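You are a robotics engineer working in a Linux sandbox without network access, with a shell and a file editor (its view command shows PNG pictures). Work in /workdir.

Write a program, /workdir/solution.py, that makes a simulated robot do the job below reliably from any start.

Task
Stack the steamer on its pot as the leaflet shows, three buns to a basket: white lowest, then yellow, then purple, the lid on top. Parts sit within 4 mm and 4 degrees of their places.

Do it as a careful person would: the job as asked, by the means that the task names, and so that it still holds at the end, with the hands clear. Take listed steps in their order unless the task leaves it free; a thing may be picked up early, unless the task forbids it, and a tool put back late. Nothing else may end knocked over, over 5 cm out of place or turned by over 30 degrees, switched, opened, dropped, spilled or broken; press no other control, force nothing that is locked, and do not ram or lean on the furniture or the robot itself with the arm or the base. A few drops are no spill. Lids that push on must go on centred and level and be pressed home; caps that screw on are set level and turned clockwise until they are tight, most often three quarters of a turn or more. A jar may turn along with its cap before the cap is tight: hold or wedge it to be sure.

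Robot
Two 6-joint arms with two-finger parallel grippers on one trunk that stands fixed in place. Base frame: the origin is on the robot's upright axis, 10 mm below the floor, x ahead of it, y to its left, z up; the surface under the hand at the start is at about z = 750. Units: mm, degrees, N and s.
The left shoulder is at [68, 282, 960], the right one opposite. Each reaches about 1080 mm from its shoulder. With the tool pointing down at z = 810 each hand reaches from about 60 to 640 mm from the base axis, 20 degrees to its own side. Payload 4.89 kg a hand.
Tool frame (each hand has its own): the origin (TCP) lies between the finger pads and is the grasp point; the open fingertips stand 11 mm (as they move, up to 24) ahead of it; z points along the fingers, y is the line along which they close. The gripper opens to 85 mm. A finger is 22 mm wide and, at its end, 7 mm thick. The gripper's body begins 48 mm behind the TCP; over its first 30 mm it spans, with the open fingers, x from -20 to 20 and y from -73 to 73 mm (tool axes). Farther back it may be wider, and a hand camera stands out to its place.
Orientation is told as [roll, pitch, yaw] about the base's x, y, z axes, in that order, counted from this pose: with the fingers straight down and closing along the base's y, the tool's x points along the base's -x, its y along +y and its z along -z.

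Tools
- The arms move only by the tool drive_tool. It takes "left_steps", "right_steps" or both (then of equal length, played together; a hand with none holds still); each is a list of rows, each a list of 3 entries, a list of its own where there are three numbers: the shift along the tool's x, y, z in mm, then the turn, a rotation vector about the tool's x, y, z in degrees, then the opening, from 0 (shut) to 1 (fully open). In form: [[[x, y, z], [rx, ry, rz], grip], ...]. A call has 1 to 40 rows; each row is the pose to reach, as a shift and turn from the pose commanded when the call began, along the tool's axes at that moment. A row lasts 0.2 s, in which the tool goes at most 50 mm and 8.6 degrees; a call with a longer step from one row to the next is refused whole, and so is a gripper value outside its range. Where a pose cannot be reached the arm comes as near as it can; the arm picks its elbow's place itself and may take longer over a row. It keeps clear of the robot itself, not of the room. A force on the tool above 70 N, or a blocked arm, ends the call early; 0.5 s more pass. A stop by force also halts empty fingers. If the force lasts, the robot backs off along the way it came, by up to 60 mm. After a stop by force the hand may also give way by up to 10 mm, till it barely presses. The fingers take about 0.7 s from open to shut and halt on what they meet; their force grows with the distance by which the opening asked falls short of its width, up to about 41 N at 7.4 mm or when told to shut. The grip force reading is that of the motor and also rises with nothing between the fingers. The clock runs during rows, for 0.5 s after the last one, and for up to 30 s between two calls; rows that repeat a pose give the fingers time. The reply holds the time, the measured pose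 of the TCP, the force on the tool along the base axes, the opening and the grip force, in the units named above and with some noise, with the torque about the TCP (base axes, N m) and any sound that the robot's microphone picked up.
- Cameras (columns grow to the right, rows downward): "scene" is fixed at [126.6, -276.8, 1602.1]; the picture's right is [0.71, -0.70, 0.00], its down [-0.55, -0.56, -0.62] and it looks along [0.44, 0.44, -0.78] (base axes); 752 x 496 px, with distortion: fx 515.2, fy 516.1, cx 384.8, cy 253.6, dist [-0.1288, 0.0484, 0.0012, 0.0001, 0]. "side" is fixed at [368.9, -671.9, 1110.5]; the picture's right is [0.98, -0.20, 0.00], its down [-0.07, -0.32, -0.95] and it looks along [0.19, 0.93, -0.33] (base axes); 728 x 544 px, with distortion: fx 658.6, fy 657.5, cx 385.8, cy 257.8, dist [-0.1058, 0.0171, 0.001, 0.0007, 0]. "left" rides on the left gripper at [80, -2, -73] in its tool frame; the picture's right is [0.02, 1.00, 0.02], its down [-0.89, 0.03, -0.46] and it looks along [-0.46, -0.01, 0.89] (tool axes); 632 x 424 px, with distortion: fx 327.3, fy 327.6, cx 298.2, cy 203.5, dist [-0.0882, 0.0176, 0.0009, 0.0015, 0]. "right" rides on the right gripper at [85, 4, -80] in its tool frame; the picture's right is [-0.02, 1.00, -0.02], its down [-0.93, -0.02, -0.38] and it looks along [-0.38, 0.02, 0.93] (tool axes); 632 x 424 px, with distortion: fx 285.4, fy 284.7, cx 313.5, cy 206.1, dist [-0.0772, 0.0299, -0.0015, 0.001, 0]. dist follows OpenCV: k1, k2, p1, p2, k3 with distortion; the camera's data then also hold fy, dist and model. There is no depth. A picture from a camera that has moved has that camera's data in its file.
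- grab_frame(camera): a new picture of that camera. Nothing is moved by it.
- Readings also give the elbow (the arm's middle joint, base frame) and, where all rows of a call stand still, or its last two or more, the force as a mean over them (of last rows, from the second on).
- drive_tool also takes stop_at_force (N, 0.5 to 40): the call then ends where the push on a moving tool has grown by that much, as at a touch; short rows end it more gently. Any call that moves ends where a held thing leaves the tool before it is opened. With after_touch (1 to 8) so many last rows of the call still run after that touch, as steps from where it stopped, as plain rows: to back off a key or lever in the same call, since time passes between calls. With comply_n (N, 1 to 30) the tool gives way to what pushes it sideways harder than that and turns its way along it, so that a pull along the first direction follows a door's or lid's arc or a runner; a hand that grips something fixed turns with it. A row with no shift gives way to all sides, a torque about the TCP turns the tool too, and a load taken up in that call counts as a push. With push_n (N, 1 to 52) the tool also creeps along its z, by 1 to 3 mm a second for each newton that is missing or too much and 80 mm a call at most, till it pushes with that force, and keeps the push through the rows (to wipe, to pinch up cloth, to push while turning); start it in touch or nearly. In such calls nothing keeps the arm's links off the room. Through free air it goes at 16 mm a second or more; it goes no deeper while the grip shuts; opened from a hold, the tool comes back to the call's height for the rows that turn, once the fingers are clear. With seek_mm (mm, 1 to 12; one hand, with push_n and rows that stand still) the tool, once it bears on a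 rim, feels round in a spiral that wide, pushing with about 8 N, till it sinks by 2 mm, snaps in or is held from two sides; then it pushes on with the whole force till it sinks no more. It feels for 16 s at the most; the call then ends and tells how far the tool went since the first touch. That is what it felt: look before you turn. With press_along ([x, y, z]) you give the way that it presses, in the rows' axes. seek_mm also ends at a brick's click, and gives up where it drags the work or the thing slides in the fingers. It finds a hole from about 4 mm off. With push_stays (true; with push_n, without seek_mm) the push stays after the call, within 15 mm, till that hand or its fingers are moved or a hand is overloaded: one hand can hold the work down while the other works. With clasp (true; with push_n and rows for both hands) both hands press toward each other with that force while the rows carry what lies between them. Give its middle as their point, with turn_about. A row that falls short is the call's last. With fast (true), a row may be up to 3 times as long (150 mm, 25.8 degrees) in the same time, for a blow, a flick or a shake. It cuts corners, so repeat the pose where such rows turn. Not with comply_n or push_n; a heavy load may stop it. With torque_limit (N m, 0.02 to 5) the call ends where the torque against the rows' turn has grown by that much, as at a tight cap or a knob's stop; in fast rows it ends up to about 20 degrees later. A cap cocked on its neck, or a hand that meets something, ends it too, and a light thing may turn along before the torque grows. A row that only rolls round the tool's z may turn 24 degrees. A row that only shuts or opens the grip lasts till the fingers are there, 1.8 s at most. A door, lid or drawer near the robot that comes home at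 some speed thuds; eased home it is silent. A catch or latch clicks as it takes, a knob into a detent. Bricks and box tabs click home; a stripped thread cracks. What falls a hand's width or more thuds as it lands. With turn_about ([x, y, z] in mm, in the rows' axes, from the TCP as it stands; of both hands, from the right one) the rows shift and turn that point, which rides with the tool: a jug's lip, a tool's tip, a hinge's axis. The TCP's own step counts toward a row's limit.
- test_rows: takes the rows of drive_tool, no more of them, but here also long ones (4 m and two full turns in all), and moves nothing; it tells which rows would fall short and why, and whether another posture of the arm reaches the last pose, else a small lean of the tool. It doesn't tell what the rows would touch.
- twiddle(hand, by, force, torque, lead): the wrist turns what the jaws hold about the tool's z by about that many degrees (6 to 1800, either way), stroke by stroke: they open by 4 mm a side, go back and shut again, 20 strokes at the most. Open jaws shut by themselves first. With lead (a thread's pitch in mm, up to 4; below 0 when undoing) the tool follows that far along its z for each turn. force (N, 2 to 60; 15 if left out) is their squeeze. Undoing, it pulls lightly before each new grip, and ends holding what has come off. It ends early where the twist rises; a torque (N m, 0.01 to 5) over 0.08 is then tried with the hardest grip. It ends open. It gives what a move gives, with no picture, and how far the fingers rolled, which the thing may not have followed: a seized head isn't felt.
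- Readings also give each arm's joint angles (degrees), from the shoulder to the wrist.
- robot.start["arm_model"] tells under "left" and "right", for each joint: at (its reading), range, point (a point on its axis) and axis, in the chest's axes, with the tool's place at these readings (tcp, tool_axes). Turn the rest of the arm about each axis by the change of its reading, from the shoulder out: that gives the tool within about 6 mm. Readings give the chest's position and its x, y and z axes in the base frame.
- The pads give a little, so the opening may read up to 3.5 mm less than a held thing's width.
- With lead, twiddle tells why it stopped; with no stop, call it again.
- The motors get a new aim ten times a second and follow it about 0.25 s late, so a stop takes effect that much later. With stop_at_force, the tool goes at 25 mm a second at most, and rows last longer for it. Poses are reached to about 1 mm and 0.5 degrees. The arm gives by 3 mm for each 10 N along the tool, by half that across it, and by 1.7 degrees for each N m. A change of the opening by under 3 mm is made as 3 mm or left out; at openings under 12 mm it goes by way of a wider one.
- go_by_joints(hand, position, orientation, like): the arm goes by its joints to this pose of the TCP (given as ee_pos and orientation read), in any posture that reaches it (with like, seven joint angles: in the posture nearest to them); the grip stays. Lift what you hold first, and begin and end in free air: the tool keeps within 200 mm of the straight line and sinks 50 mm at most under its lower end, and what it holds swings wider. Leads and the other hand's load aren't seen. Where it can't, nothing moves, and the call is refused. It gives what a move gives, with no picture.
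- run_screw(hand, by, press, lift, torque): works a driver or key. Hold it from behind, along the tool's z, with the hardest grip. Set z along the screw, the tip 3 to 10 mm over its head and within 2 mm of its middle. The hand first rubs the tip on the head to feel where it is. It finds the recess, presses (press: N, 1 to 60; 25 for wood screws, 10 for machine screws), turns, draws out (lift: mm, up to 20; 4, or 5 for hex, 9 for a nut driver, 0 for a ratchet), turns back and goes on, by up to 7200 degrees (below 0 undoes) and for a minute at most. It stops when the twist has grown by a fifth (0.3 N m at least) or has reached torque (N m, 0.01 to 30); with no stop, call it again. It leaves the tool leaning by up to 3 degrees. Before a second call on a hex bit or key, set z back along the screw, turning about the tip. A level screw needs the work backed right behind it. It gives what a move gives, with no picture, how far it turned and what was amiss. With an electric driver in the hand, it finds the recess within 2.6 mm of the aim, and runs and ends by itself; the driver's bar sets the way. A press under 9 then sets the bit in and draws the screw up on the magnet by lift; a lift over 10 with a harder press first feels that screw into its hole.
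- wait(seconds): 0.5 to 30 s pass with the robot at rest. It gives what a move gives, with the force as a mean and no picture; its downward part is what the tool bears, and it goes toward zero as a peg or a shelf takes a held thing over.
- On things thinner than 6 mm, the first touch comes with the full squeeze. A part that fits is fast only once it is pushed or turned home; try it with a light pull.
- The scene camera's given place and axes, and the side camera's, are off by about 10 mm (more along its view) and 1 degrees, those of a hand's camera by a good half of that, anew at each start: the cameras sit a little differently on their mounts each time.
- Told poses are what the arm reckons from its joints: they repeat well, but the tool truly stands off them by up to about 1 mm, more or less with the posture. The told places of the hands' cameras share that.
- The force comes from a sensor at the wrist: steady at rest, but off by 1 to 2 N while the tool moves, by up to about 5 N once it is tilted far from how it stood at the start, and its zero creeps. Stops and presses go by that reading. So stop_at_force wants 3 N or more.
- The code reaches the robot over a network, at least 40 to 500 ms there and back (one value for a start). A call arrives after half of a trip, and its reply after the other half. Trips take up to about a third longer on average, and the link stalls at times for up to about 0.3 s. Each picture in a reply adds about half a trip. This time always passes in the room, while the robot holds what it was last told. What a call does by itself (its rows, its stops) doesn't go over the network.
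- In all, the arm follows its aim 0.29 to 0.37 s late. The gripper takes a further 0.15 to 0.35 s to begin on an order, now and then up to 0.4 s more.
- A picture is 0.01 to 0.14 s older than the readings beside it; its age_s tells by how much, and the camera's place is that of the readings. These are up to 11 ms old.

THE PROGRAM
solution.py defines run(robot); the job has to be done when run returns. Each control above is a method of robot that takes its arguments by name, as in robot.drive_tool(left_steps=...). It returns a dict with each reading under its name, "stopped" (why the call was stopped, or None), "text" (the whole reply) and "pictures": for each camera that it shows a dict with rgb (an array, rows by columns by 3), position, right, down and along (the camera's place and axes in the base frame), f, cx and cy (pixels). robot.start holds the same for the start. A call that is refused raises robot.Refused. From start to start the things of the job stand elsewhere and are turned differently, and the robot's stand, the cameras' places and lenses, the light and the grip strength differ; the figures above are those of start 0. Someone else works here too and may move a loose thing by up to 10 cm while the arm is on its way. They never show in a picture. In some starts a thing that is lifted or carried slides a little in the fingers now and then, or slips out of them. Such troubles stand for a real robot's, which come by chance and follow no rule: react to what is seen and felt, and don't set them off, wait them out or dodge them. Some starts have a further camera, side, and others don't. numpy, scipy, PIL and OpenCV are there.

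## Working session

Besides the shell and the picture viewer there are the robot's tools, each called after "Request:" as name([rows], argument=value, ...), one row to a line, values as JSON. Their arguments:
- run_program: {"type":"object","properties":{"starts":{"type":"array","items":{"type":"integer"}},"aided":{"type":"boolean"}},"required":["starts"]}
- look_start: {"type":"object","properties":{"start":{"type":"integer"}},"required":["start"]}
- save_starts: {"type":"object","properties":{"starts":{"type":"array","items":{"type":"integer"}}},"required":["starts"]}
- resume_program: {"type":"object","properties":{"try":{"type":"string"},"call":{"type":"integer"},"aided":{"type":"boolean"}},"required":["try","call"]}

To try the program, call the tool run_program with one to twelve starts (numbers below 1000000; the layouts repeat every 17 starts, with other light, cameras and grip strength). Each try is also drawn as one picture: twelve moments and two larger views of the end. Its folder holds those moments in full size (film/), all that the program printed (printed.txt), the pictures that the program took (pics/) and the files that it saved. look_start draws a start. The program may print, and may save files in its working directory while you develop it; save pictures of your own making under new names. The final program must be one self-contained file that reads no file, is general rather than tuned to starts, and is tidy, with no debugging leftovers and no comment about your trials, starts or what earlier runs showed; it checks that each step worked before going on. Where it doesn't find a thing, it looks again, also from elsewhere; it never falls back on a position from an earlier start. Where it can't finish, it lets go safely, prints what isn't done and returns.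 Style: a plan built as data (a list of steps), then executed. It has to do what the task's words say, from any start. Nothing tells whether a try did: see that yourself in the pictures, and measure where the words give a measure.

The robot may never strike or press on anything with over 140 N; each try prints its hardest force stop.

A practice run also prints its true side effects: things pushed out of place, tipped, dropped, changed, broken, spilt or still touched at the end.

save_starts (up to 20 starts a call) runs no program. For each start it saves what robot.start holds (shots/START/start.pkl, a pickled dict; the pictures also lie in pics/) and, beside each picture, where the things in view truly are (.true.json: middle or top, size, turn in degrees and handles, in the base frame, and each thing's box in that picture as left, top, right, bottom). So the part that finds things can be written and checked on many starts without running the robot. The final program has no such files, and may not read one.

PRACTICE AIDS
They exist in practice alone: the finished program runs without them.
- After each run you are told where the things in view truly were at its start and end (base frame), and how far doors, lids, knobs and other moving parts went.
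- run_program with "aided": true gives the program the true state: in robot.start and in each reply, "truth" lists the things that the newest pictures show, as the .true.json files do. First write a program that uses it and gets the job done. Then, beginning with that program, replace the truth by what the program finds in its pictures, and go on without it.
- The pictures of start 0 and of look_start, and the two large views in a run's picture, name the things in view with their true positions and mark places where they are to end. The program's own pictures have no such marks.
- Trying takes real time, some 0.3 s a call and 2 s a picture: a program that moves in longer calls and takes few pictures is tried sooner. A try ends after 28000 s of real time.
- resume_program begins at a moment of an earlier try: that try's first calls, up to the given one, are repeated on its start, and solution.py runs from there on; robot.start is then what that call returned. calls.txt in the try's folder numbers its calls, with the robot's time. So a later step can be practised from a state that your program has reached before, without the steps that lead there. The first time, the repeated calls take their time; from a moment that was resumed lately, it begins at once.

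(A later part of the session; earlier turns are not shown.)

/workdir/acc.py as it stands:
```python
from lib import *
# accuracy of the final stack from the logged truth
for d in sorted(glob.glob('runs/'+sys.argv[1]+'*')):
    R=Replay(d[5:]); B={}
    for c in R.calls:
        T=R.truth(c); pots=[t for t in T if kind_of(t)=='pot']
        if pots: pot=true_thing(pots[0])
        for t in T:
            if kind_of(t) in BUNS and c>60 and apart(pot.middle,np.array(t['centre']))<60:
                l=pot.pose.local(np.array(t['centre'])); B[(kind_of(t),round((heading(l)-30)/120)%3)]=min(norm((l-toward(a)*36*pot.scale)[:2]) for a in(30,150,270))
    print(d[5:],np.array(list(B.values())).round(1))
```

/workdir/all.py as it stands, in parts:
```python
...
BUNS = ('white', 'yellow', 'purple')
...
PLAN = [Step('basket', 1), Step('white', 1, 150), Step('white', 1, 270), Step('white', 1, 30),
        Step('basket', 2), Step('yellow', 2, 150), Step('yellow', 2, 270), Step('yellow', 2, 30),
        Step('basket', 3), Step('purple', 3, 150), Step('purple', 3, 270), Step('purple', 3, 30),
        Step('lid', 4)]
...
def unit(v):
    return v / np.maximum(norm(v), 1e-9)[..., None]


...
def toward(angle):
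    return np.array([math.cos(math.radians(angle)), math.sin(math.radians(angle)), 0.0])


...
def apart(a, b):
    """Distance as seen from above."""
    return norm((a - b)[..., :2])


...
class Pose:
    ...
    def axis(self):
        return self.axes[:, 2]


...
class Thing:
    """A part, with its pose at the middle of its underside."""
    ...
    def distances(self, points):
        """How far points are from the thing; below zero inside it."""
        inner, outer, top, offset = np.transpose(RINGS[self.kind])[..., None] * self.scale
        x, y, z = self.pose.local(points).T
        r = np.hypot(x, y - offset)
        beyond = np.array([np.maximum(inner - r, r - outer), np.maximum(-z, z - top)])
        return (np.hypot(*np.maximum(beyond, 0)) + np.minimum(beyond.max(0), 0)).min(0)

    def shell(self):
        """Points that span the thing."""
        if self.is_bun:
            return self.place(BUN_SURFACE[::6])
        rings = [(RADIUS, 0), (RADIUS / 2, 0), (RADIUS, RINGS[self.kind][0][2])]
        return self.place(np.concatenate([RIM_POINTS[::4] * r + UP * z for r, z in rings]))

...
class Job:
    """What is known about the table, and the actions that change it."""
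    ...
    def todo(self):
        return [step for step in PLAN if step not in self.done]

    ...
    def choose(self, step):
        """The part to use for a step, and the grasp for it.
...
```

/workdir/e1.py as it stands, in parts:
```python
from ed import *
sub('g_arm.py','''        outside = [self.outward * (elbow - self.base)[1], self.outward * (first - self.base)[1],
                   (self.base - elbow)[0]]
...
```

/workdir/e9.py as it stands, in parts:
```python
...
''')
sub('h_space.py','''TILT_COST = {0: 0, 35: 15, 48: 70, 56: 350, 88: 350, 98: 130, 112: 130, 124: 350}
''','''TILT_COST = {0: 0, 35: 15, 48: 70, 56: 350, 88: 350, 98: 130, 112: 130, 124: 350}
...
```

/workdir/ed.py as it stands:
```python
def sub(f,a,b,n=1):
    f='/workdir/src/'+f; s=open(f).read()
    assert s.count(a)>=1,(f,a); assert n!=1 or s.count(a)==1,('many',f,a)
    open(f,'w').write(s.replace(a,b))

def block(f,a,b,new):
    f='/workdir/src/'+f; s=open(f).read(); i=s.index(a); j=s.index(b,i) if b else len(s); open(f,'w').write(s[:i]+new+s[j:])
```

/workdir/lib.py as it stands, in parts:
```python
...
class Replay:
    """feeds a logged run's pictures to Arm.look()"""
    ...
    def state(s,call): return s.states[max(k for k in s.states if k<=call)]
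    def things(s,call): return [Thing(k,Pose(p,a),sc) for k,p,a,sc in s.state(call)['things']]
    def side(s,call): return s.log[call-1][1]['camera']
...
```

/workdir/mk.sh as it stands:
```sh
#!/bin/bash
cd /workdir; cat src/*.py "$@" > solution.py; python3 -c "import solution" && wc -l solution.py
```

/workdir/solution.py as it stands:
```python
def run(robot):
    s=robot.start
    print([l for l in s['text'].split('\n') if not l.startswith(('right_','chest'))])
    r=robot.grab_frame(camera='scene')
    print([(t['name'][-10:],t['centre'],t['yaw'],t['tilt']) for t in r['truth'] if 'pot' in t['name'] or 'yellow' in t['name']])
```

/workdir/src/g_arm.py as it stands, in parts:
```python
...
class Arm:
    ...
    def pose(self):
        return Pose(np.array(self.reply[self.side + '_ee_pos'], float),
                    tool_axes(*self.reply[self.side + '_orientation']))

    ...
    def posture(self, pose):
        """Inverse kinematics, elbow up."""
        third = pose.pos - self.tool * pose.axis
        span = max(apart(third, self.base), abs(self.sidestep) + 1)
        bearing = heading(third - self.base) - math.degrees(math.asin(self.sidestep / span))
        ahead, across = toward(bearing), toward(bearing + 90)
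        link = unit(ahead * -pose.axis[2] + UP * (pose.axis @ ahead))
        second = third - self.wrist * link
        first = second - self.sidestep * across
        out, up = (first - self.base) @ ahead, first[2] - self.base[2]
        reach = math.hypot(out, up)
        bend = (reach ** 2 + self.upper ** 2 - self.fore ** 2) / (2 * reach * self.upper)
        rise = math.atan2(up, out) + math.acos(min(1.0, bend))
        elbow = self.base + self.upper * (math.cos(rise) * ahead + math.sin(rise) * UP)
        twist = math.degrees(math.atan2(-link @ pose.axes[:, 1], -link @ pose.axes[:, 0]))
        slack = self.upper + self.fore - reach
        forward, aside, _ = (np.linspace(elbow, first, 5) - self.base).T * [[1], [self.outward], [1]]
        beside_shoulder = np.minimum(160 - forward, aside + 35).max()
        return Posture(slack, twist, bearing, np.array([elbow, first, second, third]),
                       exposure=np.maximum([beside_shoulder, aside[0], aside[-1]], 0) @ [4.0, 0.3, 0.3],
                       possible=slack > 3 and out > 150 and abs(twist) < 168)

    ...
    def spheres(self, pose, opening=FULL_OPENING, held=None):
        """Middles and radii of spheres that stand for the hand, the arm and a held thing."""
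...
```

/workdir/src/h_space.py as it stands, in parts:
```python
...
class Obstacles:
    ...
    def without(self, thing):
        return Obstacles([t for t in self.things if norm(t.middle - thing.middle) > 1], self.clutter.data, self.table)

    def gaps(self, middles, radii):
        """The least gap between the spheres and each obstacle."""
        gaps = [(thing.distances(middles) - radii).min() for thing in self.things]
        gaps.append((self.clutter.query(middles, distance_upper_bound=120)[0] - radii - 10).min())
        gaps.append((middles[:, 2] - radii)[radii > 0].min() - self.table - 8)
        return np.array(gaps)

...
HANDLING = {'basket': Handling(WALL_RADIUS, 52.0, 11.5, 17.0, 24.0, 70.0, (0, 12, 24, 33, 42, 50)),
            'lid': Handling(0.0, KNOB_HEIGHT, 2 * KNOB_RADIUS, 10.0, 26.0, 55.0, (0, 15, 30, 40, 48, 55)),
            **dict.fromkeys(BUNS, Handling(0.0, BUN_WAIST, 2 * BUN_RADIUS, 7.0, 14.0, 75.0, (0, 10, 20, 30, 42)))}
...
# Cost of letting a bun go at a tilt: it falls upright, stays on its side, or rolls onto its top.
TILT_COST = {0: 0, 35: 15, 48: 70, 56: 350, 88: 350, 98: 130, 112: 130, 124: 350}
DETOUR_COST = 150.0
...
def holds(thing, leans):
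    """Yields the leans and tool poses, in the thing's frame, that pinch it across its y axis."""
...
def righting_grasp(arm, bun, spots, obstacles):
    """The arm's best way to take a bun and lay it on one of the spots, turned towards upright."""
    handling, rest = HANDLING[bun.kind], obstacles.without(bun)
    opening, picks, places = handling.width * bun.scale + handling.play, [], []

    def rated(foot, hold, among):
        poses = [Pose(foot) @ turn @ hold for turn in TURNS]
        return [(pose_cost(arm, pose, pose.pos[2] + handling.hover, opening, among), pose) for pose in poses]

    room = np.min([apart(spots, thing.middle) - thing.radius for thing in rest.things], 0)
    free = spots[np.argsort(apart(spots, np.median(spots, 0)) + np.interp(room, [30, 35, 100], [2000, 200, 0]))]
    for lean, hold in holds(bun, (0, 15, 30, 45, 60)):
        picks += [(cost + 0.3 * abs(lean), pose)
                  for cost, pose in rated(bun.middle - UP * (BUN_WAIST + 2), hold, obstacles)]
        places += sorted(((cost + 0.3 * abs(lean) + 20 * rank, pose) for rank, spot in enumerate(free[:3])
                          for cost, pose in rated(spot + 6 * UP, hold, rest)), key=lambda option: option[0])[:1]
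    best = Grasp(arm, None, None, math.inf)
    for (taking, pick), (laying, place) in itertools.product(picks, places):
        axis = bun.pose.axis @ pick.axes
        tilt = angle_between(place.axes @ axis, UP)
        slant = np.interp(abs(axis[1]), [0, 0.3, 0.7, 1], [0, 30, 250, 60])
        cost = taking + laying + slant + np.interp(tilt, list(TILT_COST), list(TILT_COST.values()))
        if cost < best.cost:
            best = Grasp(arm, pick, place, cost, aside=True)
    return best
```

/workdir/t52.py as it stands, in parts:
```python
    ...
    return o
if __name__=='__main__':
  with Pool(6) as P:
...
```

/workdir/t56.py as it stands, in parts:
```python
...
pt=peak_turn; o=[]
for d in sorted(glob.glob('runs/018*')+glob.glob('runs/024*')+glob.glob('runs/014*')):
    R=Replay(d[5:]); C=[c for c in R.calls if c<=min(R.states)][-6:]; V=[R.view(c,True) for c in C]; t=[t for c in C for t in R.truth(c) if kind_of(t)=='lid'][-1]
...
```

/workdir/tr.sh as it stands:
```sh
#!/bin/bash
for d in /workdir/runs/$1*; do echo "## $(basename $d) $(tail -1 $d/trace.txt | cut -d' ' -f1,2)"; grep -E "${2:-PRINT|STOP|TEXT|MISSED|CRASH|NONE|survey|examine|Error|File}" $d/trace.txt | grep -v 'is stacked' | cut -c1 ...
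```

```bash
cd /workdir && cat > e11.py <<'EOF'
from ed import *
sub('g_arm.py','''        beside_shoulder = np.minimum(160 - forward, aside + 35).max()
''','''        beside_shoulder = np.minimum(160 - forward, aside + 35).max()
        folded = pose.axis[2] > -0.58 or pose.axis @ unit(first - second) > 0.77  # the hand nears the forearm
''')
sub('g_arm.py','possible=slack > 3 and out > 150 and abs(twist) < 168)','possible=slack > 3 and out > 150 and abs(twist) < 168 and not folded)')
sub('h_space.py','(0, 15, 30, 40, 48, 55)','(0, 15, 30, 40, 48, 54)')
sub('h_space.py','holds(bun, (0, 15, 30, 45, 60))','holds(bun, (0, 15, 28, 38, 46, 54))')
sub('h_space.py','98: 130, 112: 130, 124: 350}','96: 130, 104: 130, 112: 200, 124: 350}')
EOF
python3 e11.py && ./mk.sh && python3 lint.py solution.py
cat > t62.py <<'EOF'
from lib import *
from multiprocessing import Pool
def job_at(R,call):
    j=Job(R); st=R.state(call); T=R.things(call); j.table=st['table']; j.clutter=st['clutter']; j.pot=T[0]; j.loose=T[1:]
    j.spots=np.array([t.pose.pos for t in T]); return j
def one(d):
    R=Replay(d); j=job_at(R,min(R.states)); first=list(j.loose); out=[]
    for ang in range(0,360,30):
        tier=1+(ang//30)%3; step=[s for s in PLAN if s.tier==tier][3]; j.tiers=tier; j.done=set(PLAN[:PLAN.index(step)])
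        B=sorted([t for t in first if t.kind=='basket'],key=lambda t:apart(t.middle,j.pot.middle))[tier:]
        bun=Thing(step.kind,Pose(j.pot.pose.pos+toward(ang)*99*j.pot.scale),j.pot.scale)
        j.loose=B+[t for t in first if t.kind=='lid' or t.kind in BUNS[tier:]]
        if min(t.distances(bun.shell()).min() for t in j.loose)<0: out.append('   -   '); continue
        j.loose.append(bun); ob=j.obstacles
        try:
            t,g=j.choose(step)
            if t is not bun: t,g=j.choose(j.todo[0]) if not j.loose.remove(t) and not j.done.add(step) else 0
            gap=ob.without(t).gaps(*g.arm.spheres(g.pick,42.6*t.scale+14)).min()
            out.append(f"{g.arm.side[0].upper() if g.aside else g.arm.side[0]}{g.cost:3.0f}/{gap:2.0f}")
        except Setback: out.append(' NONE  ')
    return f'{R.n%17:2d} '+' '.join(out)
if __name__=='__main__':
    D=[d[5:] for d in sorted(glob.glob('runs/024*')+glob.glob('runs/027_start31[2-6]'))]
    with Pool(4) as p:
        for l in p.map(one,D): print(l)
EOF
nproc; time OMP_NUM_THREADS=1 python3 t62.py
```

```text
1624 solution.py
undefined set()
unused {'__matmul__', '__str__', '__init__'}
long []
2
11 l 57/ 5 l 61/ 7 l 80/ 7 l 57/ 5 l107/ 7 l 64/ 7 l 57/ 5 l 61/ 7 l 69/ 7 l 57/ 5 l 65/ 7 l 64/ 7
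12 r 45/ 5 l 41/ 5 l 58/ 8 l 67/ 8 r 76/ 8 l177/ 1 r 45/ 5 l 41/ 5 r 35/ 8 r 33/ 8 r 37/ 8 r156/ 1
13 r 40/ 6 r 40/ 6 r 40/ 6 r 40/ 6 r 40/ 6 r 40/ 6 r 40/ 6 r 40/ 6 r 40/ 6    -    r 40/ 6 r 40/ 6
14 l894/-7 l 29/ 6 l 29/ 6 l157/ 2 l 29/ 6 l 29/ 6 L684/-4 l 29/ 6 l 29/ 6    -    l 29/ 6 l 29/ 6
15 l 30/ 6 l 30/ 6    -       -    l 30/ 6 l 30/ 6 l 30/ 6 l 30/ 6 l 30/ 6 l 30/ 6 l 30/ 6 l 30/ 6
16 r 29/ 7 r 29/ 7 r 29/ 7 r 29/ 7 r 29/ 7 r 29/ 7 r 29/ 7 r 29/ 7 r 29/ 7 r 29/ 7 r 29/ 7 r 29/ 7
 0 r 42/ 5 l 46/ 8 r 42/ 5 r 42/ 5 r 42/ 5 r 42/ 5 r 42/ 5 r 29/ 8 r 31/ 8 r 42/ 5 r 42/ 5 r 42/ 5
 1 r 45/ 5 r 45/ 5 l 42/ 8 r 45/ 5 l 55/ 8 L767/-4 r 45/ 5 r 45/ 5 r 63/ 8 r 45/ 5 l 36/ 8 R859/-6
 2  NONE   L991/-6 l 38/ 8 l 25/ 9 L250/ 2 l477/-3 L736/-4 l 24/ 8 r 36/ 8 r 37/ 9 r290/-1  NONE  
 3 l 36/ 5 l 45/ 5 l 52/ 5 l 36/ 5 l 45/ 5 l 52/ 5 l 36/ 5 l 45/ 5 l 52/ 5 l 36/ 5 l 45/ 5 l 52/ 5
 4 l 40/ 5 l 40/ 5 l 97/ 2 l 40/ 5 l 40/ 5 l 97/ 2 l 40/ 5 l 40/ 5 l 97/ 2 l 40/ 5 l 40/ 5 l 97/ 2
 5 r 28/ 7 r 30/ 7 L184/11 r 28/ 7 r 30/ 7 L316/ 1 r 28/ 7 r 30/ 7 r123/10 r 28/ 7 r 30/ 7 R489/-1
 6 l 36/ 5 l 40/ 9 l 37/ 9 l 36/ 5 l 36/ 5 l 36/ 5 l 36/ 5 l 33/ 9 l 36/ 5 l 38/ 9 l 36/ 5 l 36/ 5
 7 r 27/ 7 r 27/ 7 r 27/ 7 r 27/ 7 r 27/ 7 r 27/ 7 r 27/ 7 r 27/ 7 r 39/10 r 27/ 7 r 43/10 r 27/ 7
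 8 l 27/ 7 l 27/ 7 l 27/ 7 l 27/ 7 l 27/ 7 l 27/ 7 l 27/ 7 r 65/ 5 r 51/10 r 63/ 6 l 27/ 7 l 27/ 7
 9 l 42/ 5 l 42/ 5 l 50/ 8 l 46/ 9 l 42/ 5 l 42/ 5 l 42/ 5 l 45/ 8 l 42/ 5 l 49/ 9 l 42/ 5 l 42/ 5
10 r 38/ 6 r 38/ 6 l 30/ 9 r 38/ 6 r 38/ 6 r 38/ 6 r 38/ 6 r 38/ 6 r 38/ 6 r 38/ 6 r 38/ 6 r 38/ 6
real	6m55.156s
user	13m27.086s
sys	0m1.329s
```

```bash
cd /workdir && ./mk.sh dev_trace.py
```

```text
1682 solution.py
```

Request:
run_program(starts=[406,410,411,412,413,414,415,416,419,421], aided=true)

```text
start 406: the program ran to its end; ended at 724 s after 328 calls; force stops 0; side effects: none; picture: runs/035_start406/film.png
truly, at the start (base frame, mm): steamer pot middle [762.0, 76.0, 782.0], turned -119.0 degrees; bamboo steamer basket middle [902.0, 419.0, 781.0], turned 1.0 degrees; frozen white bun middle [632.0, -124.0, 766.0], turned 1.0 degrees; frozen white bun middle [700.0, -63.0, 766.0], turned 108.0 degrees; frozen white bun middle [751.0, -215.0, 766.0], turned 64.0 degrees; bamboo steamer basket middle [1060.0, 354.0, 781.0], turned 10.0 degrees; frozen yellow bun middle [567.0, -59.0, 766.0], turned 3.0 degrees; frozen yellow bun middle [773.0, -68.0, 766.0], turned 60.0 degrees; frozen yellow bun middle [703.0, -255.0, 766.0], turned -148.0 degrees; bamboo steamer basket middle [984.0, 190.0, 781.0], turned -149.0 degrees; frozen purple bun middle [722.0, -120.0, 766.0], turned 100.0 degrees; frozen purple bun middle [616.0, -43.0, 766.0], turned -28.0 degrees; frozen purple bun middle [646.0, -241.0, 766.0], turned 113.0 degrees; bamboo steamer lid middle [821.0, 262.0, 779.0], turned -113.0 degrees; tea towel middle [585.0, -381.0, 766.0], its own corners [[603.0, -302.0, 742.0], [527.0, -342.0, 753.0], [599.0, -457.0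, 764.0], [556.0, -426.0, 810.0]], 15% lying open; green bun board middle [661.0, -136.0, 746.0], turned -121.0 degrees
truly, at the end (base frame, mm): steamer pot middle [762.0, 76.0, 782.0], turned -119.0 degrees; bamboo steamer basket middle [763.0, 75.0, 898.0], turned 60.0 degrees; frozen white bun middle [730.0, 94.0, 845.0], turned -43.0 degrees; frozen white bun middle [795.0, 95.0, 845.0], turned 64.0 degrees; frozen white bun middle [763.0, 39.0, 845.0], turned 154.0 degrees; bamboo steamer basket middle [762.0, 76.0, 952.0], turned 59.0 degrees; frozen yellow bun middle [730.0, 93.0, 898.0], turned -56.0 degrees; frozen yellow bun middle [795.0, 96.0, 898.0], turned 46.0 degrees; frozen yellow bun middle [763.0, 39.0, 898.0], turned -54.0 degrees; bamboo steamer basket middle [763.0, 75.0, 845.0], turned -120.0 degrees; frozen purple bun middle [763.0, 39.0, 952.0], turned -35.0 degrees; frozen purple bun middle [795.0, 96.0, 952.0], turned -27.0 degrees; frozen purple bun middle [730.0, 94.0, 952.0], turned -42.0 degrees; bamboo steamer lid middle [762.0, 76.0, 1004.0], turned -120.0 degrees; bun steamer leaflet middle [974.0, -180.0, 874.0], turned -125.0 degrees; green bun board middle [661.0, -136.0, 746.0], turned -121.0 degrees

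start 410: the program ran to its end; ended at 644 s after 328 calls; force stops 0; side effects: none; picture: runs/035_start410/film.png
truly, at the start (base frame, mm): steamer pot middle [811.0, 58.0, 777.0], turned -115.0 degrees; bamboo steamer basket middle [1104.0, 265.0, 777.0], turned 166.0 degrees; frozen white bun middle [688.0, -18.0, 762.0], turned -9.0 degrees; frozen white bun middle [711.0, -315.0, 762.0], turned -120.0 degrees; frozen white bun middle [762.0, -224.0, 762.0], turned 23.0 degrees; bamboo steamer basket middle [989.0, 394.0, 777.0], turned -32.0 degrees; frozen yellow bun middle [606.0, -228.0, 762.0], turned 146.0 degrees; frozen yellow bun middle [556.0, -127.0, 762.0], turned -176.0 degrees; frozen yellow bun middle [787.0, -129.0, 762.0], turned -71.0 degrees; bamboo steamer basket middle [860.0, 264.0, 777.0], turned 26.0 degrees; frozen purple bun middle [518.0, -194.0, 762.0], turned -138.0 degrees; frozen purple bun middle [676.0, -134.0, 762.0], turned 151.0 degrees; frozen purple bun middle [733.0, -92.0, 762.0], turned -112.0 degrees; bamboo steamer lid middle [1007.0, 129.0, 775.0], turned 133.0 degrees; tea towel middle [586.0, -391.0, 764.0], its own corners [[609.0, -314.0, 740.0], [531.0, -349.0, 751.0], [595.0, -469.0, 762.0], [554.0, -435.0, 808.0]], 15% lying open; green bun board middle [678.0, -162.0, 743.0], turned -128.0 degrees
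truly, at the end (base frame, mm): steamer pot middle [811.0, 58.0, 777.0], turned -115.0 degrees; bamboo steamer basket middle [811.0, 57.0, 936.0], turned -116.0 degrees; frozen white bun middle [840.0, 78.0, 836.0], turned -35.0 degrees; frozen white bun middle [814.0, 25.0, 836.0], turned -160.0 degrees; frozen white bun middle [780.0, 74.0, 836.0], turned -122.0 degrees; bamboo steamer basket middle [812.0, 58.0, 886.0], turned -115.0 degrees; frozen yellow bun middle [780.0, 73.0, 886.0], turned -134.0 degrees; frozen yellow bun middle [814.0, 23.0, 886.0], turned 114.0 degrees; frozen yellow bun middle [839.0, 77.0, 886.0], turned -111.0 degrees; bamboo steamer basket middle [811.0, 59.0, 836.0], turned 65.0 degrees; frozen purple bun middle [780.0, 72.0, 936.0], turned -118.0 degrees; frozen purple bun middle [814.0, 22.0, 936.0], turned 96.0 degrees; frozen purple bun middle [838.0, 76.0, 936.0], turned -78.0 degrees; bamboo steamer lid middle [811.0, 58.0, 984.0], turned 173.0 degrees; green bun board middle [678.0, -162.0, 743.0], turned -128.0 degrees; bun steamer leaflet middle [987.0, -215.0, 872.0], turned -128.0 degrees

start 411: the program ran to its end; ended at 1195 s after 556 calls; force stops 0; side effects: none; picture: runs/035_start411/film.png
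truly, at the start (base frame, mm): steamer pot middle [664.0, 294.0, 771.0], turned -95.0 degrees; bamboo steamer basket middle [541.0, 488.0, 770.0], turned 56.0 degrees; frozen white bun middle [518.0, 50.0, 748.0], turned -158.0 degrees; frozen white bun middle [781.0, 158.0, 756.0], turned -128.0 degrees; frozen white bun middle [719.0, 38.0, 756.0], turned -94.0 degrees; bamboo steamer basket middle [717.0, 459.0, 770.0], turned -9.0 degrees; frozen yellow bun middle [750.0, -36.0, 756.0], turned -71.0 degrees; frozen yellow bun middle [821.0, 76.0, 756.0], turned -99.0 degrees; frozen yellow bun middle [615.0, 9.0, 756.0], turned 8.0 degrees; bamboo steamer basket middle [730.0, 656.0, 770.0], turned 55.0 degrees; frozen purple bun middle [801.0, -17.0, 756.0], turned -87.0 degrees; frozen purple bun middle [705.0, 155.0, 756.0], turned 28.0 degrees; frozen purple bun middle [617.0, -52.0, 756.0], turned -81.0 degrees; bamboo steamer lid middle [558.0, 660.0, 768.0], turned -17.0 degrees; green basket board middle [637.0, 570.0, 736.0], turned -93.0 degrees; green bun board middle [707.0, 43.0, 736.0], turned -84.0 degrees
truly, at the end (base frame, mm): steamer pot middle [664.0, 294.0, 771.0], turned -95.0 degrees; bamboo steamer basket middle [664.0, 294.0, 884.0], turned 86.0 degrees; frozen white bun middle [629.0, 297.0, 832.0], turned -132.0 degrees; frozen white bun middle [679.0, 261.0, 832.0], turned -5.0 degrees; frozen white bun middle [685.0, 323.0, 832.0], turned 142.0 degrees; bamboo steamer basket middle [664.0, 294.0, 832.0], turned -94.0 degrees; frozen yellow bun middle [684.0, 323.0, 884.0], turned -76.0 degrees; frozen yellow bun middle [628.0, 297.0, 884.0], turned 13.0 degrees; frozen yellow bun middle [679.0, 262.0, 884.0], turned 61.0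 degrees; bamboo steamer basket middle [664.0, 294.0, 936.0], turned 86.0 degrees; frozen purple bun middle [628.0, 298.0, 936.0], turned 31.0 degrees; frozen purple bun middle [684.0, 324.0, 936.0], turned -35.0 degrees; frozen purple bun middle [680.0, 262.0, 936.0], turned 65.0 degrees; bamboo steamer lid middle [664.0, 293.0, 986.0], turned -40.0 degrees; tea towel middle [803.0, -186.0, 756.0], its own corners [[765.0, -115.0, 733.0], [734.0, -194.0, 744.0], [864.0, -234.0, 755.0], [811.0, -239.0, 801.0]], 15% lying open; bun steamer leaflet middle [956.0, 214.0, 865.0], turned -86.0 degrees

start 412: the program ran to its end; ended at 814 s after 345 calls; force stops 0; side effects: none; picture: runs/035_start412/film.png
truly, at the start (base frame, mm): steamer pot middle [818.0, 145.0, 788.0], turned -144.0 degrees; bamboo steamer basket middle [865.0, 309.0, 788.0], turned 15.0 degrees; frozen white bun middle [517.0, 95.0, 765.0], turned 158.0 degrees; frozen white bun middle [555.0, -174.0, 769.0], turned 160.0 degrees; frozen white bun middle [773.0, -88.0, 773.0], turned -174.0 degrees; bamboo steamer basket middle [924.0, 510.0, 788.0], turned -139.0 degrees; frozen yellow bun middle [717.0, -143.0, 773.0], turned -75.0 degrees; frozen yellow bun middle [719.0, -18.0, 773.0], turned -13.0 degrees; frozen yellow bun middle [673.0, -201.0, 773.0], turned 9.0 degrees; bamboo steamer basket middle [1020.0, 222.0, 788.0], turned -56.0 degrees; frozen purple bun middle [511.0, -109.0, 769.0], turned 161.0 degrees; frozen purple bun middle [693.0, -86.0, 773.0], turned 16.0 degrees; frozen purple bun middle [630.0, -55.0, 773.0], turned 178.0 degrees; bamboo steamer lid middle [1124.0, 387.0, 786.0], turned -111.0 degrees; tea towel middle [589.0, -310.0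, 773.0], its own corners [[610.0, -232.0, 750.0], [533.0, -270.0, 760.0], [601.0, -387.0, 772.0], [559.0, -355.0, 818.0]], 15% lying open; green bun board middle [681.0, -102.0, 753.0], turned -127.0 degrees
truly, at the end (base frame, mm): steamer pot middle [818.0, 145.0, 788.0], turned -144.0 degrees; bamboo steamer basket middle [818.0, 145.0, 849.0], turned 35.0 degrees; frozen white bun middle [798.0, 174.0, 849.0], turned 118.0 degrees; frozen white bun middle [802.0, 113.0, 849.0], turned -88.0 degrees; frozen white bun middle [854.0, 148.0, 849.0], turned -63.0 degrees; bamboo steamer basket middle [818.0, 145.0, 954.0], turned -144.0 degrees; frozen yellow bun middle [798.0, 175.0, 902.0], turned 157.0 degrees; frozen yellow bun middle [854.0, 150.0, 902.0], turned -156.0 degrees; frozen yellow bun middle [803.0, 113.0, 902.0], turned -134.0 degrees; bamboo steamer basket middle [819.0, 146.0, 902.0], turned -145.0 degrees; frozen purple bun middle [804.0, 114.0, 954.0], turned -88.0 degrees; frozen purple bun middle [854.0, 148.0, 954.0], turned -158.0 degrees; frozen purple bun middle [796.0, 174.0, 954.0], turned 153.0 degrees; bamboo steamer lid middle [817.0, 146.0, 1004.0], turned -144.0 degrees; bun steamer leaflet middle [976.0, -122.0, 882.0], turned -127.0 degrees; green bun board middle [681.0, -102.0, 753.0], turned -127.0 degrees

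start 413: the program ran to its end; ended at 688 s after 331 calls; force stops 0; side effects: none; picture: runs/035_start413/film.png
truly, at the start (base frame, mm): steamer pot middle [622.0, 191.0, 776.0], turned -88.0 degrees; bamboo steamer basket middle [606.0, 372.0, 774.0], turned 13.0 degrees; frozen white bun middle [428.0, -12.0, 751.0], turned -85.0 degrees; frozen white bun middle [602.0, -71.0, 760.0], turned 37.0 degrees; frozen white bun middle [586.0, -155.0, 760.0], turned 158.0 degrees; bamboo steamer basket middle [498.0, 530.0, 774.0], turned 80.0 degrees; frozen yellow bun middle [766.0, 69.0, 760.0], turned -141.0 degrees; frozen yellow bun middle [655.0, -158.0, 760.0], turned 160.0 degrees; frozen yellow bun middle [724.0, -141.0, 760.0], turned 139.0 degrees; bamboo steamer basket middle [789.0, 411.0, 774.0], turned -8.0 degrees; frozen purple bun middle [735.0, -83.0, 760.0], turned -84.0 degrees; frozen purple bun middle [664.0, -40.0, 760.0], turned 159.0 degrees; frozen purple bun middle [703.0, 56.0, 760.0], turned 114.0 degrees; bamboo steamer lid middle [739.0, 609.0, 772.0], turned -134.0 degrees; green bun board middle [668.0, -55.0, 738.0], turned -90.0 degrees; green basket board middle [677.0, 485.0, 738.0], turned -78.0 degrees
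truly, at the end (base frame, mm): steamer pot middle [622.0, 191.0, 776.0], turned -88.0 degrees; bamboo steamer basket middle [622.0, 189.0, 842.0], turned -90.0 degrees; frozen white bun middle [584.0, 189.0, 842.0], turned -112.0 degrees; frozen white bun middle [640.0, 225.0, 842.0], turned 10.0 degrees; frozen white bun middle [642.0, 157.0, 842.0], turned -66.0 degrees; bamboo steamer basket middle [622.0, 190.0, 954.0], turned 92.0 degrees; frozen yellow bun middle [640.0, 224.0, 898.0], turned -109.0 degrees; frozen yellow bun middle [642.0, 156.0, 898.0], turned -153.0 degrees; frozen yellow bun middle [583.0, 189.0, 898.0], turned 97.0 degrees; bamboo steamer basket middle [622.0, 189.0, 898.0], turned -90.0 degrees; frozen purple bun middle [643.0, 158.0, 954.0], turned 39.0 degrees; frozen purple bun middle [583.0, 189.0, 954.0], turned 146.0 degrees; frozen purple bun middle [640.0, 225.0, 954.0], turned 71.0 degrees; bamboo steamer lid middle [622.0, 190.0, 1008.0], turned -106.0 degrees; green bun board middle [668.0, -55.0, 738.0], turned -90.0 degrees; bun steamer leaflet middle [938.0, 75.0, 866.0], turned -91.0 degrees

start 414: the program ran to its end; ended at 846 s after 405 calls; force stops 0; side effects: none; picture: runs/035_start414/film.png
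truly, at the start (base frame, mm): steamer pot middle [654.0, 19.0, 785.0], turned -114.0 degrees; bamboo steamer basket middle [870.0, 394.0, 785.0], turned 101.0 degrees; frozen white bun middle [565.0, -102.0, 771.0], turned 19.0 degrees; frozen white bun middle [772.0, -144.0, 771.0], turned -52.0 degrees; frozen white bun middle [634.0, -143.0, 771.0], turned -144.0 degrees; bamboo steamer basket middle [690.0, 415.0, 785.0], turned 38.0 degrees; frozen yellow bun middle [645.0, -216.0, 771.0], turned -49.0 degrees; frozen yellow bun middle [751.0, -220.0, 771.0], turned 31.0 degrees; frozen yellow bun middle [544.0, -245.0, 771.0], turned 34.0 degrees; bamboo steamer basket middle [872.0, 213.0, 785.0], turned -21.0 degrees; frozen purple bun middle [529.0, -307.0, 771.0], turned 119.0 degrees; frozen purple bun middle [730.0, -299.0, 771.0], turned -133.0 degrees; frozen purple bun middle [632.0, -301.0, 771.0], turned -31.0 degrees; bamboo steamer lid middle [676.0, 234.0, 783.0], turned 125.0 degrees; tea towel middle [669.0, -462.0, 771.0], its own corners [[656.0, -382.0, 747.0], [600.0, -448.0, 758.0], [711.0, -527.0, 769.0], [659.0, -515.0, 815.0]], 15% lying open; green bun board middle [652.0, -203.0, 750.0], turned -96.0 degrees
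truly, at the end (base frame, mm): steamer pot middle [654.0, 19.0, 785.0], turned -114.0 degrees; bamboo steamer basket middle [653.0, 19.0, 950.0], turned 66.0 degrees; frozen white bun middle [683.0, 41.0, 846.0], turned 43.0 degrees; frozen white bun middle [657.0, -16.0, 846.0], turned 29.0 degrees; frozen white bun middle [621.0, 34.0, 846.0], turned 177.0 degrees; bamboo steamer basket middle [654.0, 19.0, 898.0], turned 66.0 degrees; frozen yellow bun middle [683.0, 42.0, 898.0], turned 47.0 degrees; frozen yellow bun middle [622.0, 34.0, 898.0], turned 7.0 degrees; frozen yellow bun middle [658.0, -16.0, 898.0], turned 70.0 degrees; bamboo steamer basket middle [654.0, 20.0, 846.0], turned -114.0 degrees; frozen purple bun middle [620.0, 34.0, 950.0], turned 50.0 degrees; frozen purple bun middle [655.0, -17.0, 950.0], turned -45.0 degrees; frozen purple bun middle [681.0, 40.0, 950.0], turned 140.0 degrees; bamboo steamer lid middle [653.0, 18.0, 1000.0], turned 101.0 degrees; bun steamer leaflet middle [946.0, -132.0, 879.0], turned -102.0 degrees; green bun board middle [652.0, -203.0, 750.0], turned -96.0 degrees

start 415: the program ran to its end; ended at 888 s after 383 calls; force stops 0; side effects: none; picture: runs/035_start415/film.png
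truly, at the start (base frame, mm): steamer pot middle [632.0, 116.0, 786.0], turned -78.0 degrees; bamboo steamer basket middle [602.0, 323.0, 784.0], turned -139.0 degrees; frozen white bun middle [603.0, -46.0, 768.0], turned -161.0 degrees; frozen white bun middle [774.0, -81.0, 768.0], turned 1.0 degrees; frozen white bun middle [738.0, -139.0, 768.0], turned -15.0 degrees; bamboo steamer basket middle [622.0, 522.0, 784.0], turned -80.0 degrees; frozen yellow bun middle [677.0, -25.0, 768.0], turned -40.0 degrees; frozen yellow bun middle [672.0, -115.0, 768.0], turned -116.0 degrees; frozen yellow bun middle [749.0, -228.0, 768.0], turned -121.0 degrees; bamboo steamer basket middle [781.0, 314.0, 784.0], turned -25.0 degrees; frozen purple bun middle [548.0, -203.0, 768.0], turned 39.0 degrees; frozen purple bun middle [535.0, -93.0, 768.0], turned 33.0 degrees; frozen purple bun middle [651.0, -203.0, 768.0], turned -133.0 degrees; bamboo steamer lid middle [797.0, 492.0, 782.0], turned -95.0 degrees; green basket board middle [702.0, 411.0, 748.0], turned -95.0 degrees; green bun board middle [654.0, -131.0, 748.0], turned -95.0 degrees
truly, at the end (base frame, mm): steamer pot middle [632.0, 116.0, 786.0], turned -78.0 degrees; bamboo steamer basket middle [633.0, 116.0, 851.0], turned 103.0 degrees; frozen white bun middle [645.0, 152.0, 851.0], turned 92.0 degrees; frozen white bun middle [596.0, 108.0, 851.0], turned 43.0 degrees; frozen white bun middle [658.0, 87.0, 851.0], turned 133.0 degrees; bamboo steamer basket middle [632.0, 116.0, 962.0], turned -77.0 degrees; frozen yellow bun middle [644.0, 152.0, 907.0], turned -128.0 degrees; frozen yellow bun middle [594.0, 106.0, 907.0], turned -119.0 degrees; frozen yellow bun middle [657.0, 87.0, 907.0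], turned 27.0 degrees; bamboo steamer basket middle [632.0, 115.0, 907.0], turned -77.0 degrees; frozen purple bun middle [594.0, 109.0, 962.0], turned -8.0 degrees; frozen purple bun middle [643.0, 154.0, 962.0], turned -90.0 degrees; frozen purple bun middle [659.0, 87.0, 962.0], turned -27.0 degrees; bamboo steamer lid middle [633.0, 116.0, 1016.0], turned -149.0 degrees; bun steamer leaflet middle [931.0, -1.0, 876.0], turned -95.0 degrees; green bun board middle [654.0, -131.0, 748.0], turned -95.0 degrees

start 416: the program ran to its end; ended at 626 s after 330 calls; force stops 0; side effects: none; picture: runs/035_start416/film.png
truly, at the start (base frame, mm): steamer pot middle [687.0, 87.0, 782.0], turned -113.0 degrees; bamboo steamer basket middle [681.0, 314.0, 780.0], turned -100.0 degrees; frozen white bun middle [519.0, -67.0, 762.0], turned 63.0 degrees; frozen white bun middle [549.0, -219.0, 766.0], turned -88.0 degrees; frozen white bun middle [517.0, -169.0, 766.0], turned 64.0 degrees; bamboo steamer basket middle [678.0, 499.0, 780.0], turned -53.0 degrees; frozen yellow bun middle [712.0, -227.0, 766.0], turned -88.0 degrees; frozen yellow bun middle [766.0, -142.0, 766.0], turned 48.0 degrees; frozen yellow bun middle [629.0, -253.0, 766.0], turned 34.0 degrees; bamboo steamer basket middle [847.0, 269.0, 780.0], turned -35.0 degrees; frozen purple bun middle [640.0, -186.0, 766.0], turned -104.0 degrees; frozen purple bun middle [613.0, -42.0, 766.0], turned -42.0 degrees; frozen purple bun middle [766.0, -65.0, 766.0], turned 80.0 degrees; bamboo steamer lid middle [872.0, 455.0, 778.0], turned 121.0 degrees; tea towel middle [664.0, -399.0, 766.0], its own corners [[652.0, -319.0, 742.0], [596.0, -385.0, 753.0], [706.0, -464.0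, 764.0], [655.0, -452.0, 810.0]], 15% lying open; green bun board middle [648.0, -152.0, 745.0], turned -103.0 degrees
truly, at the end (base frame, mm): steamer pot middle [687.0, 87.0, 782.0], turned -113.0 degrees; bamboo steamer basket middle [687.0, 87.0, 847.0], turned -113.0 degrees; frozen white bun middle [716.0, 111.0, 847.0], turned 71.0 degrees; frozen white bun middle [691.0, 49.0, 847.0], turned -36.0 degrees; frozen white bun middle [651.0, 101.0, 847.0], turned -49.0 degrees; bamboo steamer basket middle [687.0, 87.0, 956.0], turned -113.0 degrees; frozen yellow bun middle [652.0, 101.0, 901.0], turned -81.0 degrees; frozen yellow bun middle [718.0, 109.0, 901.0], turned 71.0 degrees; frozen yellow bun middle [691.0, 49.0, 901.0], turned 71.0 degrees; bamboo steamer basket middle [687.0, 86.0, 901.0], turned -113.0 degrees; frozen purple bun middle [690.0, 50.0, 956.0], turned -21.0 degrees; frozen purple bun middle [718.0, 110.0, 956.0], turned -35.0 degrees; frozen purple bun middle [652.0, 101.0, 956.0], turned 86.0 degrees; bamboo steamer lid middle [687.0, 87.0, 1009.0], turned 84.0 degrees; bun steamer leaflet middle [945.0, -79.0, 874.0], turned -103.0 degrees; green bun board middle [648.0, -152.0, 745.0], turned -103.0 degrees

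start 419: the program ran to its end; ended at 710 s after 368 calls; force stops 0; side effects: none; picture: runs/035_start419/film.png
truly, at the start (base frame, mm): steamer pot middle [611.0, 294.0, 767.0], turned -96.0 degrees; bamboo steamer basket middle [550.0, 458.0, 767.0], turned 118.0 degrees; frozen white bun middle [516.0, 81.0, 746.0], turned -137.0 degrees; frozen white bun middle [741.0, -49.0, 755.0], turned -75.0 degrees; frozen white bun middle [790.0, 45.0, 755.0], turned -4.0 degrees; bamboo steamer basket middle [450.0, 660.0, 766.0], turned 105.0 degrees; frozen yellow bun middle [663.0, -7.0, 755.0], turned 167.0 degrees; frozen yellow bun middle [664.0, 171.0, 755.0], turned -157.0 degrees; frozen yellow bun middle [596.0, -11.0, 755.0], turned 51.0 degrees; bamboo steamer basket middle [712.0, 479.0, 767.0], turned 136.0 degrees; frozen purple bun middle [578.0, -67.0, 755.0], turned 28.0 degrees; frozen purple bun middle [701.0, 127.0, 755.0], turned 168.0 degrees; frozen purple bun middle [761.0, 106.0, 755.0], turned 128.0 degrees; bamboo steamer lid middle [727.0, 662.0, 765.0], turned -104.0 degrees; green bun board middle [671.0, 53.0, 736.0], turned -86.0 degrees; tea towel middle [759.0, -179.0, 756.0], its own corners [[724.0, -107.0, 732.0], [690.0, -185.0, 743.0], [819.0, -229.0, 754.0], [766.0, -233.0, 800.0]], 15% lying open
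truly, at the end (base frame, mm): steamer pot middle [611.0, 294.0, 767.0], turned -96.0 degrees; bamboo steamer basket middle [610.0, 294.0, 824.0], turned 84.0 degrees; frozen white bun middle [629.0, 322.0, 824.0], turned -112.0 degrees; frozen white bun middle [576.0, 298.0, 824.0], turned -111.0 degrees; frozen white bun middle [623.0, 265.0, 824.0], turned -51.0 degrees; bamboo steamer basket middle [612.0, 294.0, 920.0], turned 84.0 degrees; frozen yellow bun middle [577.0, 298.0, 872.0], turned -168.0 degrees; frozen yellow bun middle [630.0, 323.0, 872.0], turned 167.0 degrees; frozen yellow bun middle [625.0, 263.0, 872.0], turned 45.0 degrees; bamboo steamer basket middle [611.0, 295.0, 872.0], turned 85.0 degrees; frozen purple bun middle [579.0, 298.0, 920.0], turned 51.0 degrees; frozen purple bun middle [631.0, 321.0, 920.0], turned -167.0 degrees; frozen purple bun middle [626.0, 264.0, 920.0], turned -118.0 degrees; bamboo steamer lid middle [611.0, 295.0, 966.0], turned -131.0 degrees; tea towel middle [759.0, -179.0, 756.0], its own corners [[724.0, -107.0, 732.0], [690.0, -185.0, 743.0], [819.0, -229.0, 754.0], [766.0, -233.0, 800.0]], 15% lying open; green bun board middle [671.0, 53.0, 736.0], turned -86.0 degrees

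start 421: the program ran to its end; ended at 849 s after 337 calls; force stops 0; side effects: none; picture: runs/035_start421/film.png
truly, at the start (base frame, mm): steamer pot middle [616.0, 98.0, 779.0], turned -105.0 degrees; bamboo steamer basket middle [620.0, 283.0, 777.0], turned 148.0 degrees; frozen white bun middle [636.0, -141.0, 763.0], turned -6.0 degrees; frozen white bun middle [702.0, -263.0, 763.0], turned -111.0 degrees; frozen white bun middle [526.0, -240.0, 763.0], turned 137.0 degrees; bamboo steamer basket middle [639.0, 488.0, 777.0], turned 10.0 degrees; frozen yellow bun middle [523.0, -126.0, 763.0], turned 25.0 degrees; frozen yellow bun middle [695.0, -45.0, 763.0], turned 98.0 degrees; frozen yellow bun middle [609.0, -207.0, 763.0], turned -19.0 degrees; bamboo steamer basket middle [801.0, 274.0, 777.0], turned -30.0 degrees; frozen purple bun middle [608.0, -23.0, 763.0], turned 51.0 degrees; frozen purple bun middle [545.0, -31.0, 763.0], turned 102.0 degrees; frozen purple bun middle [691.0, -177.0, 763.0], turned -12.0 degrees; bamboo steamer lid middle [836.0, 462.0, 775.0], turned -100.0 degrees; green bun board middle [619.0, -144.0, 743.0], turned -100.0 degrees; tea towel middle [645.0, -390.0, 764.0], its own corners [[629.0, -311.0, 740.0], [576.0, -379.0, 751.0], [690.0, -454.0, 762.0], [638.0, -444.0, 808.0]], 15% lying open
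truly, at the end (base frame, mm): steamer pot middle [616.0, 98.0, 779.0], turned -105.0 degrees; bamboo steamer basket middle [616.0, 98.0, 840.0], turned 75.0 degrees; frozen white bun middle [643.0, 125.0, 840.0], turned 114.0 degrees; frozen white bun middle [625.0, 64.0, 840.0], turned -82.0 degrees; frozen white bun middle [581.0, 108.0, 840.0], turned 61.0 degrees; bamboo steamer basket middle [616.0, 98.0, 945.0], turned -106.0 degrees; frozen yellow bun middle [581.0, 108.0, 893.0], turned -64.0 degrees; frozen yellow bun middle [643.0, 124.0, 893.0], turned 127.0 degrees; frozen yellow bun middle [625.0, 63.0, 893.0], turned 70.0 degrees; bamboo steamer basket middle [616.0, 98.0, 893.0], turned -105.0 degrees; frozen purple bun middle [626.0, 63.0, 945.0], turned -85.0 degrees; frozen purple bun middle [642.0, 124.0, 945.0], turned 116.0 degrees; frozen purple bun middle [582.0, 109.0, 945.0], turned 18.0 degrees; bamboo steamer lid middle [617.0, 98.0, 996.0], turned -123.0 degrees; green bun board middle [619.0, -144.0, 743.0], turned -100.0 degrees; bun steamer leaflet middle [917.0, -50.0, 872.0], turned -101.0 degrees
```

```bash
cd /workdir; python3 acc.py 035; ./tr.sh 035 'PRINT|STOP|TEXT|MISSED|CRASH|NONE|examined' 135 16
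```

```text
035_start406 [1.1 0.6 0.5 1.3 1.2 0.5 1.3 0.6 0.5]
035_start410 [0.6 1.4 1.6 1.  0.6 0.4 2.4 0.8 1.4]
035_start411 [0.6 0.9 0.4 0.8 0.2 0.7 0.8 0.9 1. ]
035_start412 [0.8 1.3 1.7 1.2 1.5 1.1 0.8 0.8 2.2]
035_start413 [0.4 1.1 1.2 1.4 0.7 2.1 0.4 0.7 0.4]
035_start414 [0.8 0.4 1.1 1.8 1.  0.8 2.1 1.2 2.8]
035_start415 [1.3 1.7 0.4 0.7 2.  0.9 1.6 1.1 1.2]
035_start416 [1.7 1.4 0.7 1.1 0.8 0.7 0.7 0.8 1.8]
035_start419 [1.9 1.8 2.2 2.1 0.9 0.6 0.4 1.3 1.5]
035_start421 [1.7 0.6 1.3 1.2 0.6 0.5 0.3 2.  0.6]
## 035_start406 328 724s
## 035_start410 328 644s
207 397s examined yellow [ 624. -154.  759.] 0.98 | err [-0.8 -0.6  0.8] tilt 0.0/0
## 035_start411 556 1195s
87 168s STOP stopped in row 7 (right hand): the held thing left the tool; the commanded pose is now the measured one
88 169s PRINT white bun in basket 1: the right hand was stopped: stopped in row 7 (right hand): the held thing left the tool; the comma
117 207s  again basket NONE
171 337s examined white [822. 107. 759.] 0.85 | err [-1.8  0.7 -0.9] tilt 148.8/151
178 356s STOP stopped in row 5 (left hand): the held thing left the tool; the commanded pose is now the measured one
179 357s PRINT white bun in basket 1: the left hand was stopped: stopped in row 5 (left hand): the held thing left the tool; the comman
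208 395s  again basket NONE
221 433s examined white [814. 103. 761.] 0.80 | err [-1.3 -1.5  9.9] tilt 0.0/160
241 482s MISSED white [-0.6 -0.4  9.8] 0.88  | err [ 1.  -2.2 10.9] tilt 0.0/160
250 500s examined white [678. 262. 835.] 0.93 | err [-1.   0.  -1.1] tilt 159.6/160
274 566s examined white [718.  34. 759.] 0.85 | err [-0.6  0.3 -0.6] tilt 116.1/115
294 616s examined white [719.  33. 752.] 0.83 | err [-1.   0.9 -0.1] tilt 0.0/0
298 632s  again yellow NONE
342 725s STOP stopped in row 6 (right hand): the held thing left the tool; the commanded pose is now the measured one
343 726s PRINT yellow bun in basket 2: the right hand was stopped: stopped in row 6 (right hand): the held thing left the tool; the com
372 764s  again basket NONE
## 035_start412 345 814s
320 771s MISSED lid [-6.7  4.2  3.1] 0.96 0.36 | err [-0.4  0.1 -0.3] tilt 3.7/4 yaw 0.1
## 035_start413 331 688s
266 550s  again purple NONE
## 035_start414 405 846s
275 570s STOP stopped in row 5 (right hand): the held thing left the tool; the commanded pose is now the measured one
276 572s PRINT purple bun in basket 3: the right hand was stopped: stopped in row 5 (right hand): the held thing left the tool; the com
305 610s  again lid NONE
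337 685s examined purple [702. -99. 774.] 0.99 | err [-0.6 -0.6 -0.4] tilt 98.3/97
357 748s examined purple [ 643. -216.  766.] 0.98 | err [ 0.2  0.3 -0.5] tilt 0.0/0
## 035_start415 383 888s
272 644s STOP stopped in row 7 (right hand): the held thing left the tool; the commanded pose is now the measured one
273 645s PRINT purple bun in basket 3: the right hand was stopped: stopped in row 7 (right hand): the held thing left the tool; the com
302 690s  again lid NONE
335 774s examined purple [ 649. -211.  765.] 0.99 | err [0.8 0.5 1.1] tilt 0.0/0
## 035_start416 330 626s
## 035_start419 368 710s
60 104s  again basket NONE
106 194s STOP stopped in row 7 (left hand): the held thing left the tool; the commanded pose is now the measured one
107 195s PRINT white bun in basket 1: the left hand was stopped: stopped in row 7 (left hand): the held thing left the tool; the comman
137 232s  again basket NONE
168 301s examined white [809.  45. 747.] 0.99 | err [-0.3 -0.1  0.5] tilt 14.0/17
## 035_start421 337 848s
```

```bash
cd /workdir && rm -rf src_bak6; cp -r src src_bak6; ./mk.sh; python3 lint.py solution.py; cp solution.py final_v2.py; grep -nE 'open\(|pickle|truth|imwrite|sleep|TODO|debug' solution.py; grep -n 'print(' solution.py
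```

```text
1624 solution.py
undefined set()
unused {'__init__', '__str__', '__matmul__'}
long []
1618:            print(f'{step}: {trouble}')
1623:        print(f'clearing the hands: {trouble}')
1624:    print('Not done: ' + ', '.join(map(str, job.todo)) if job.todo else 'The steamer is stacked.')
```

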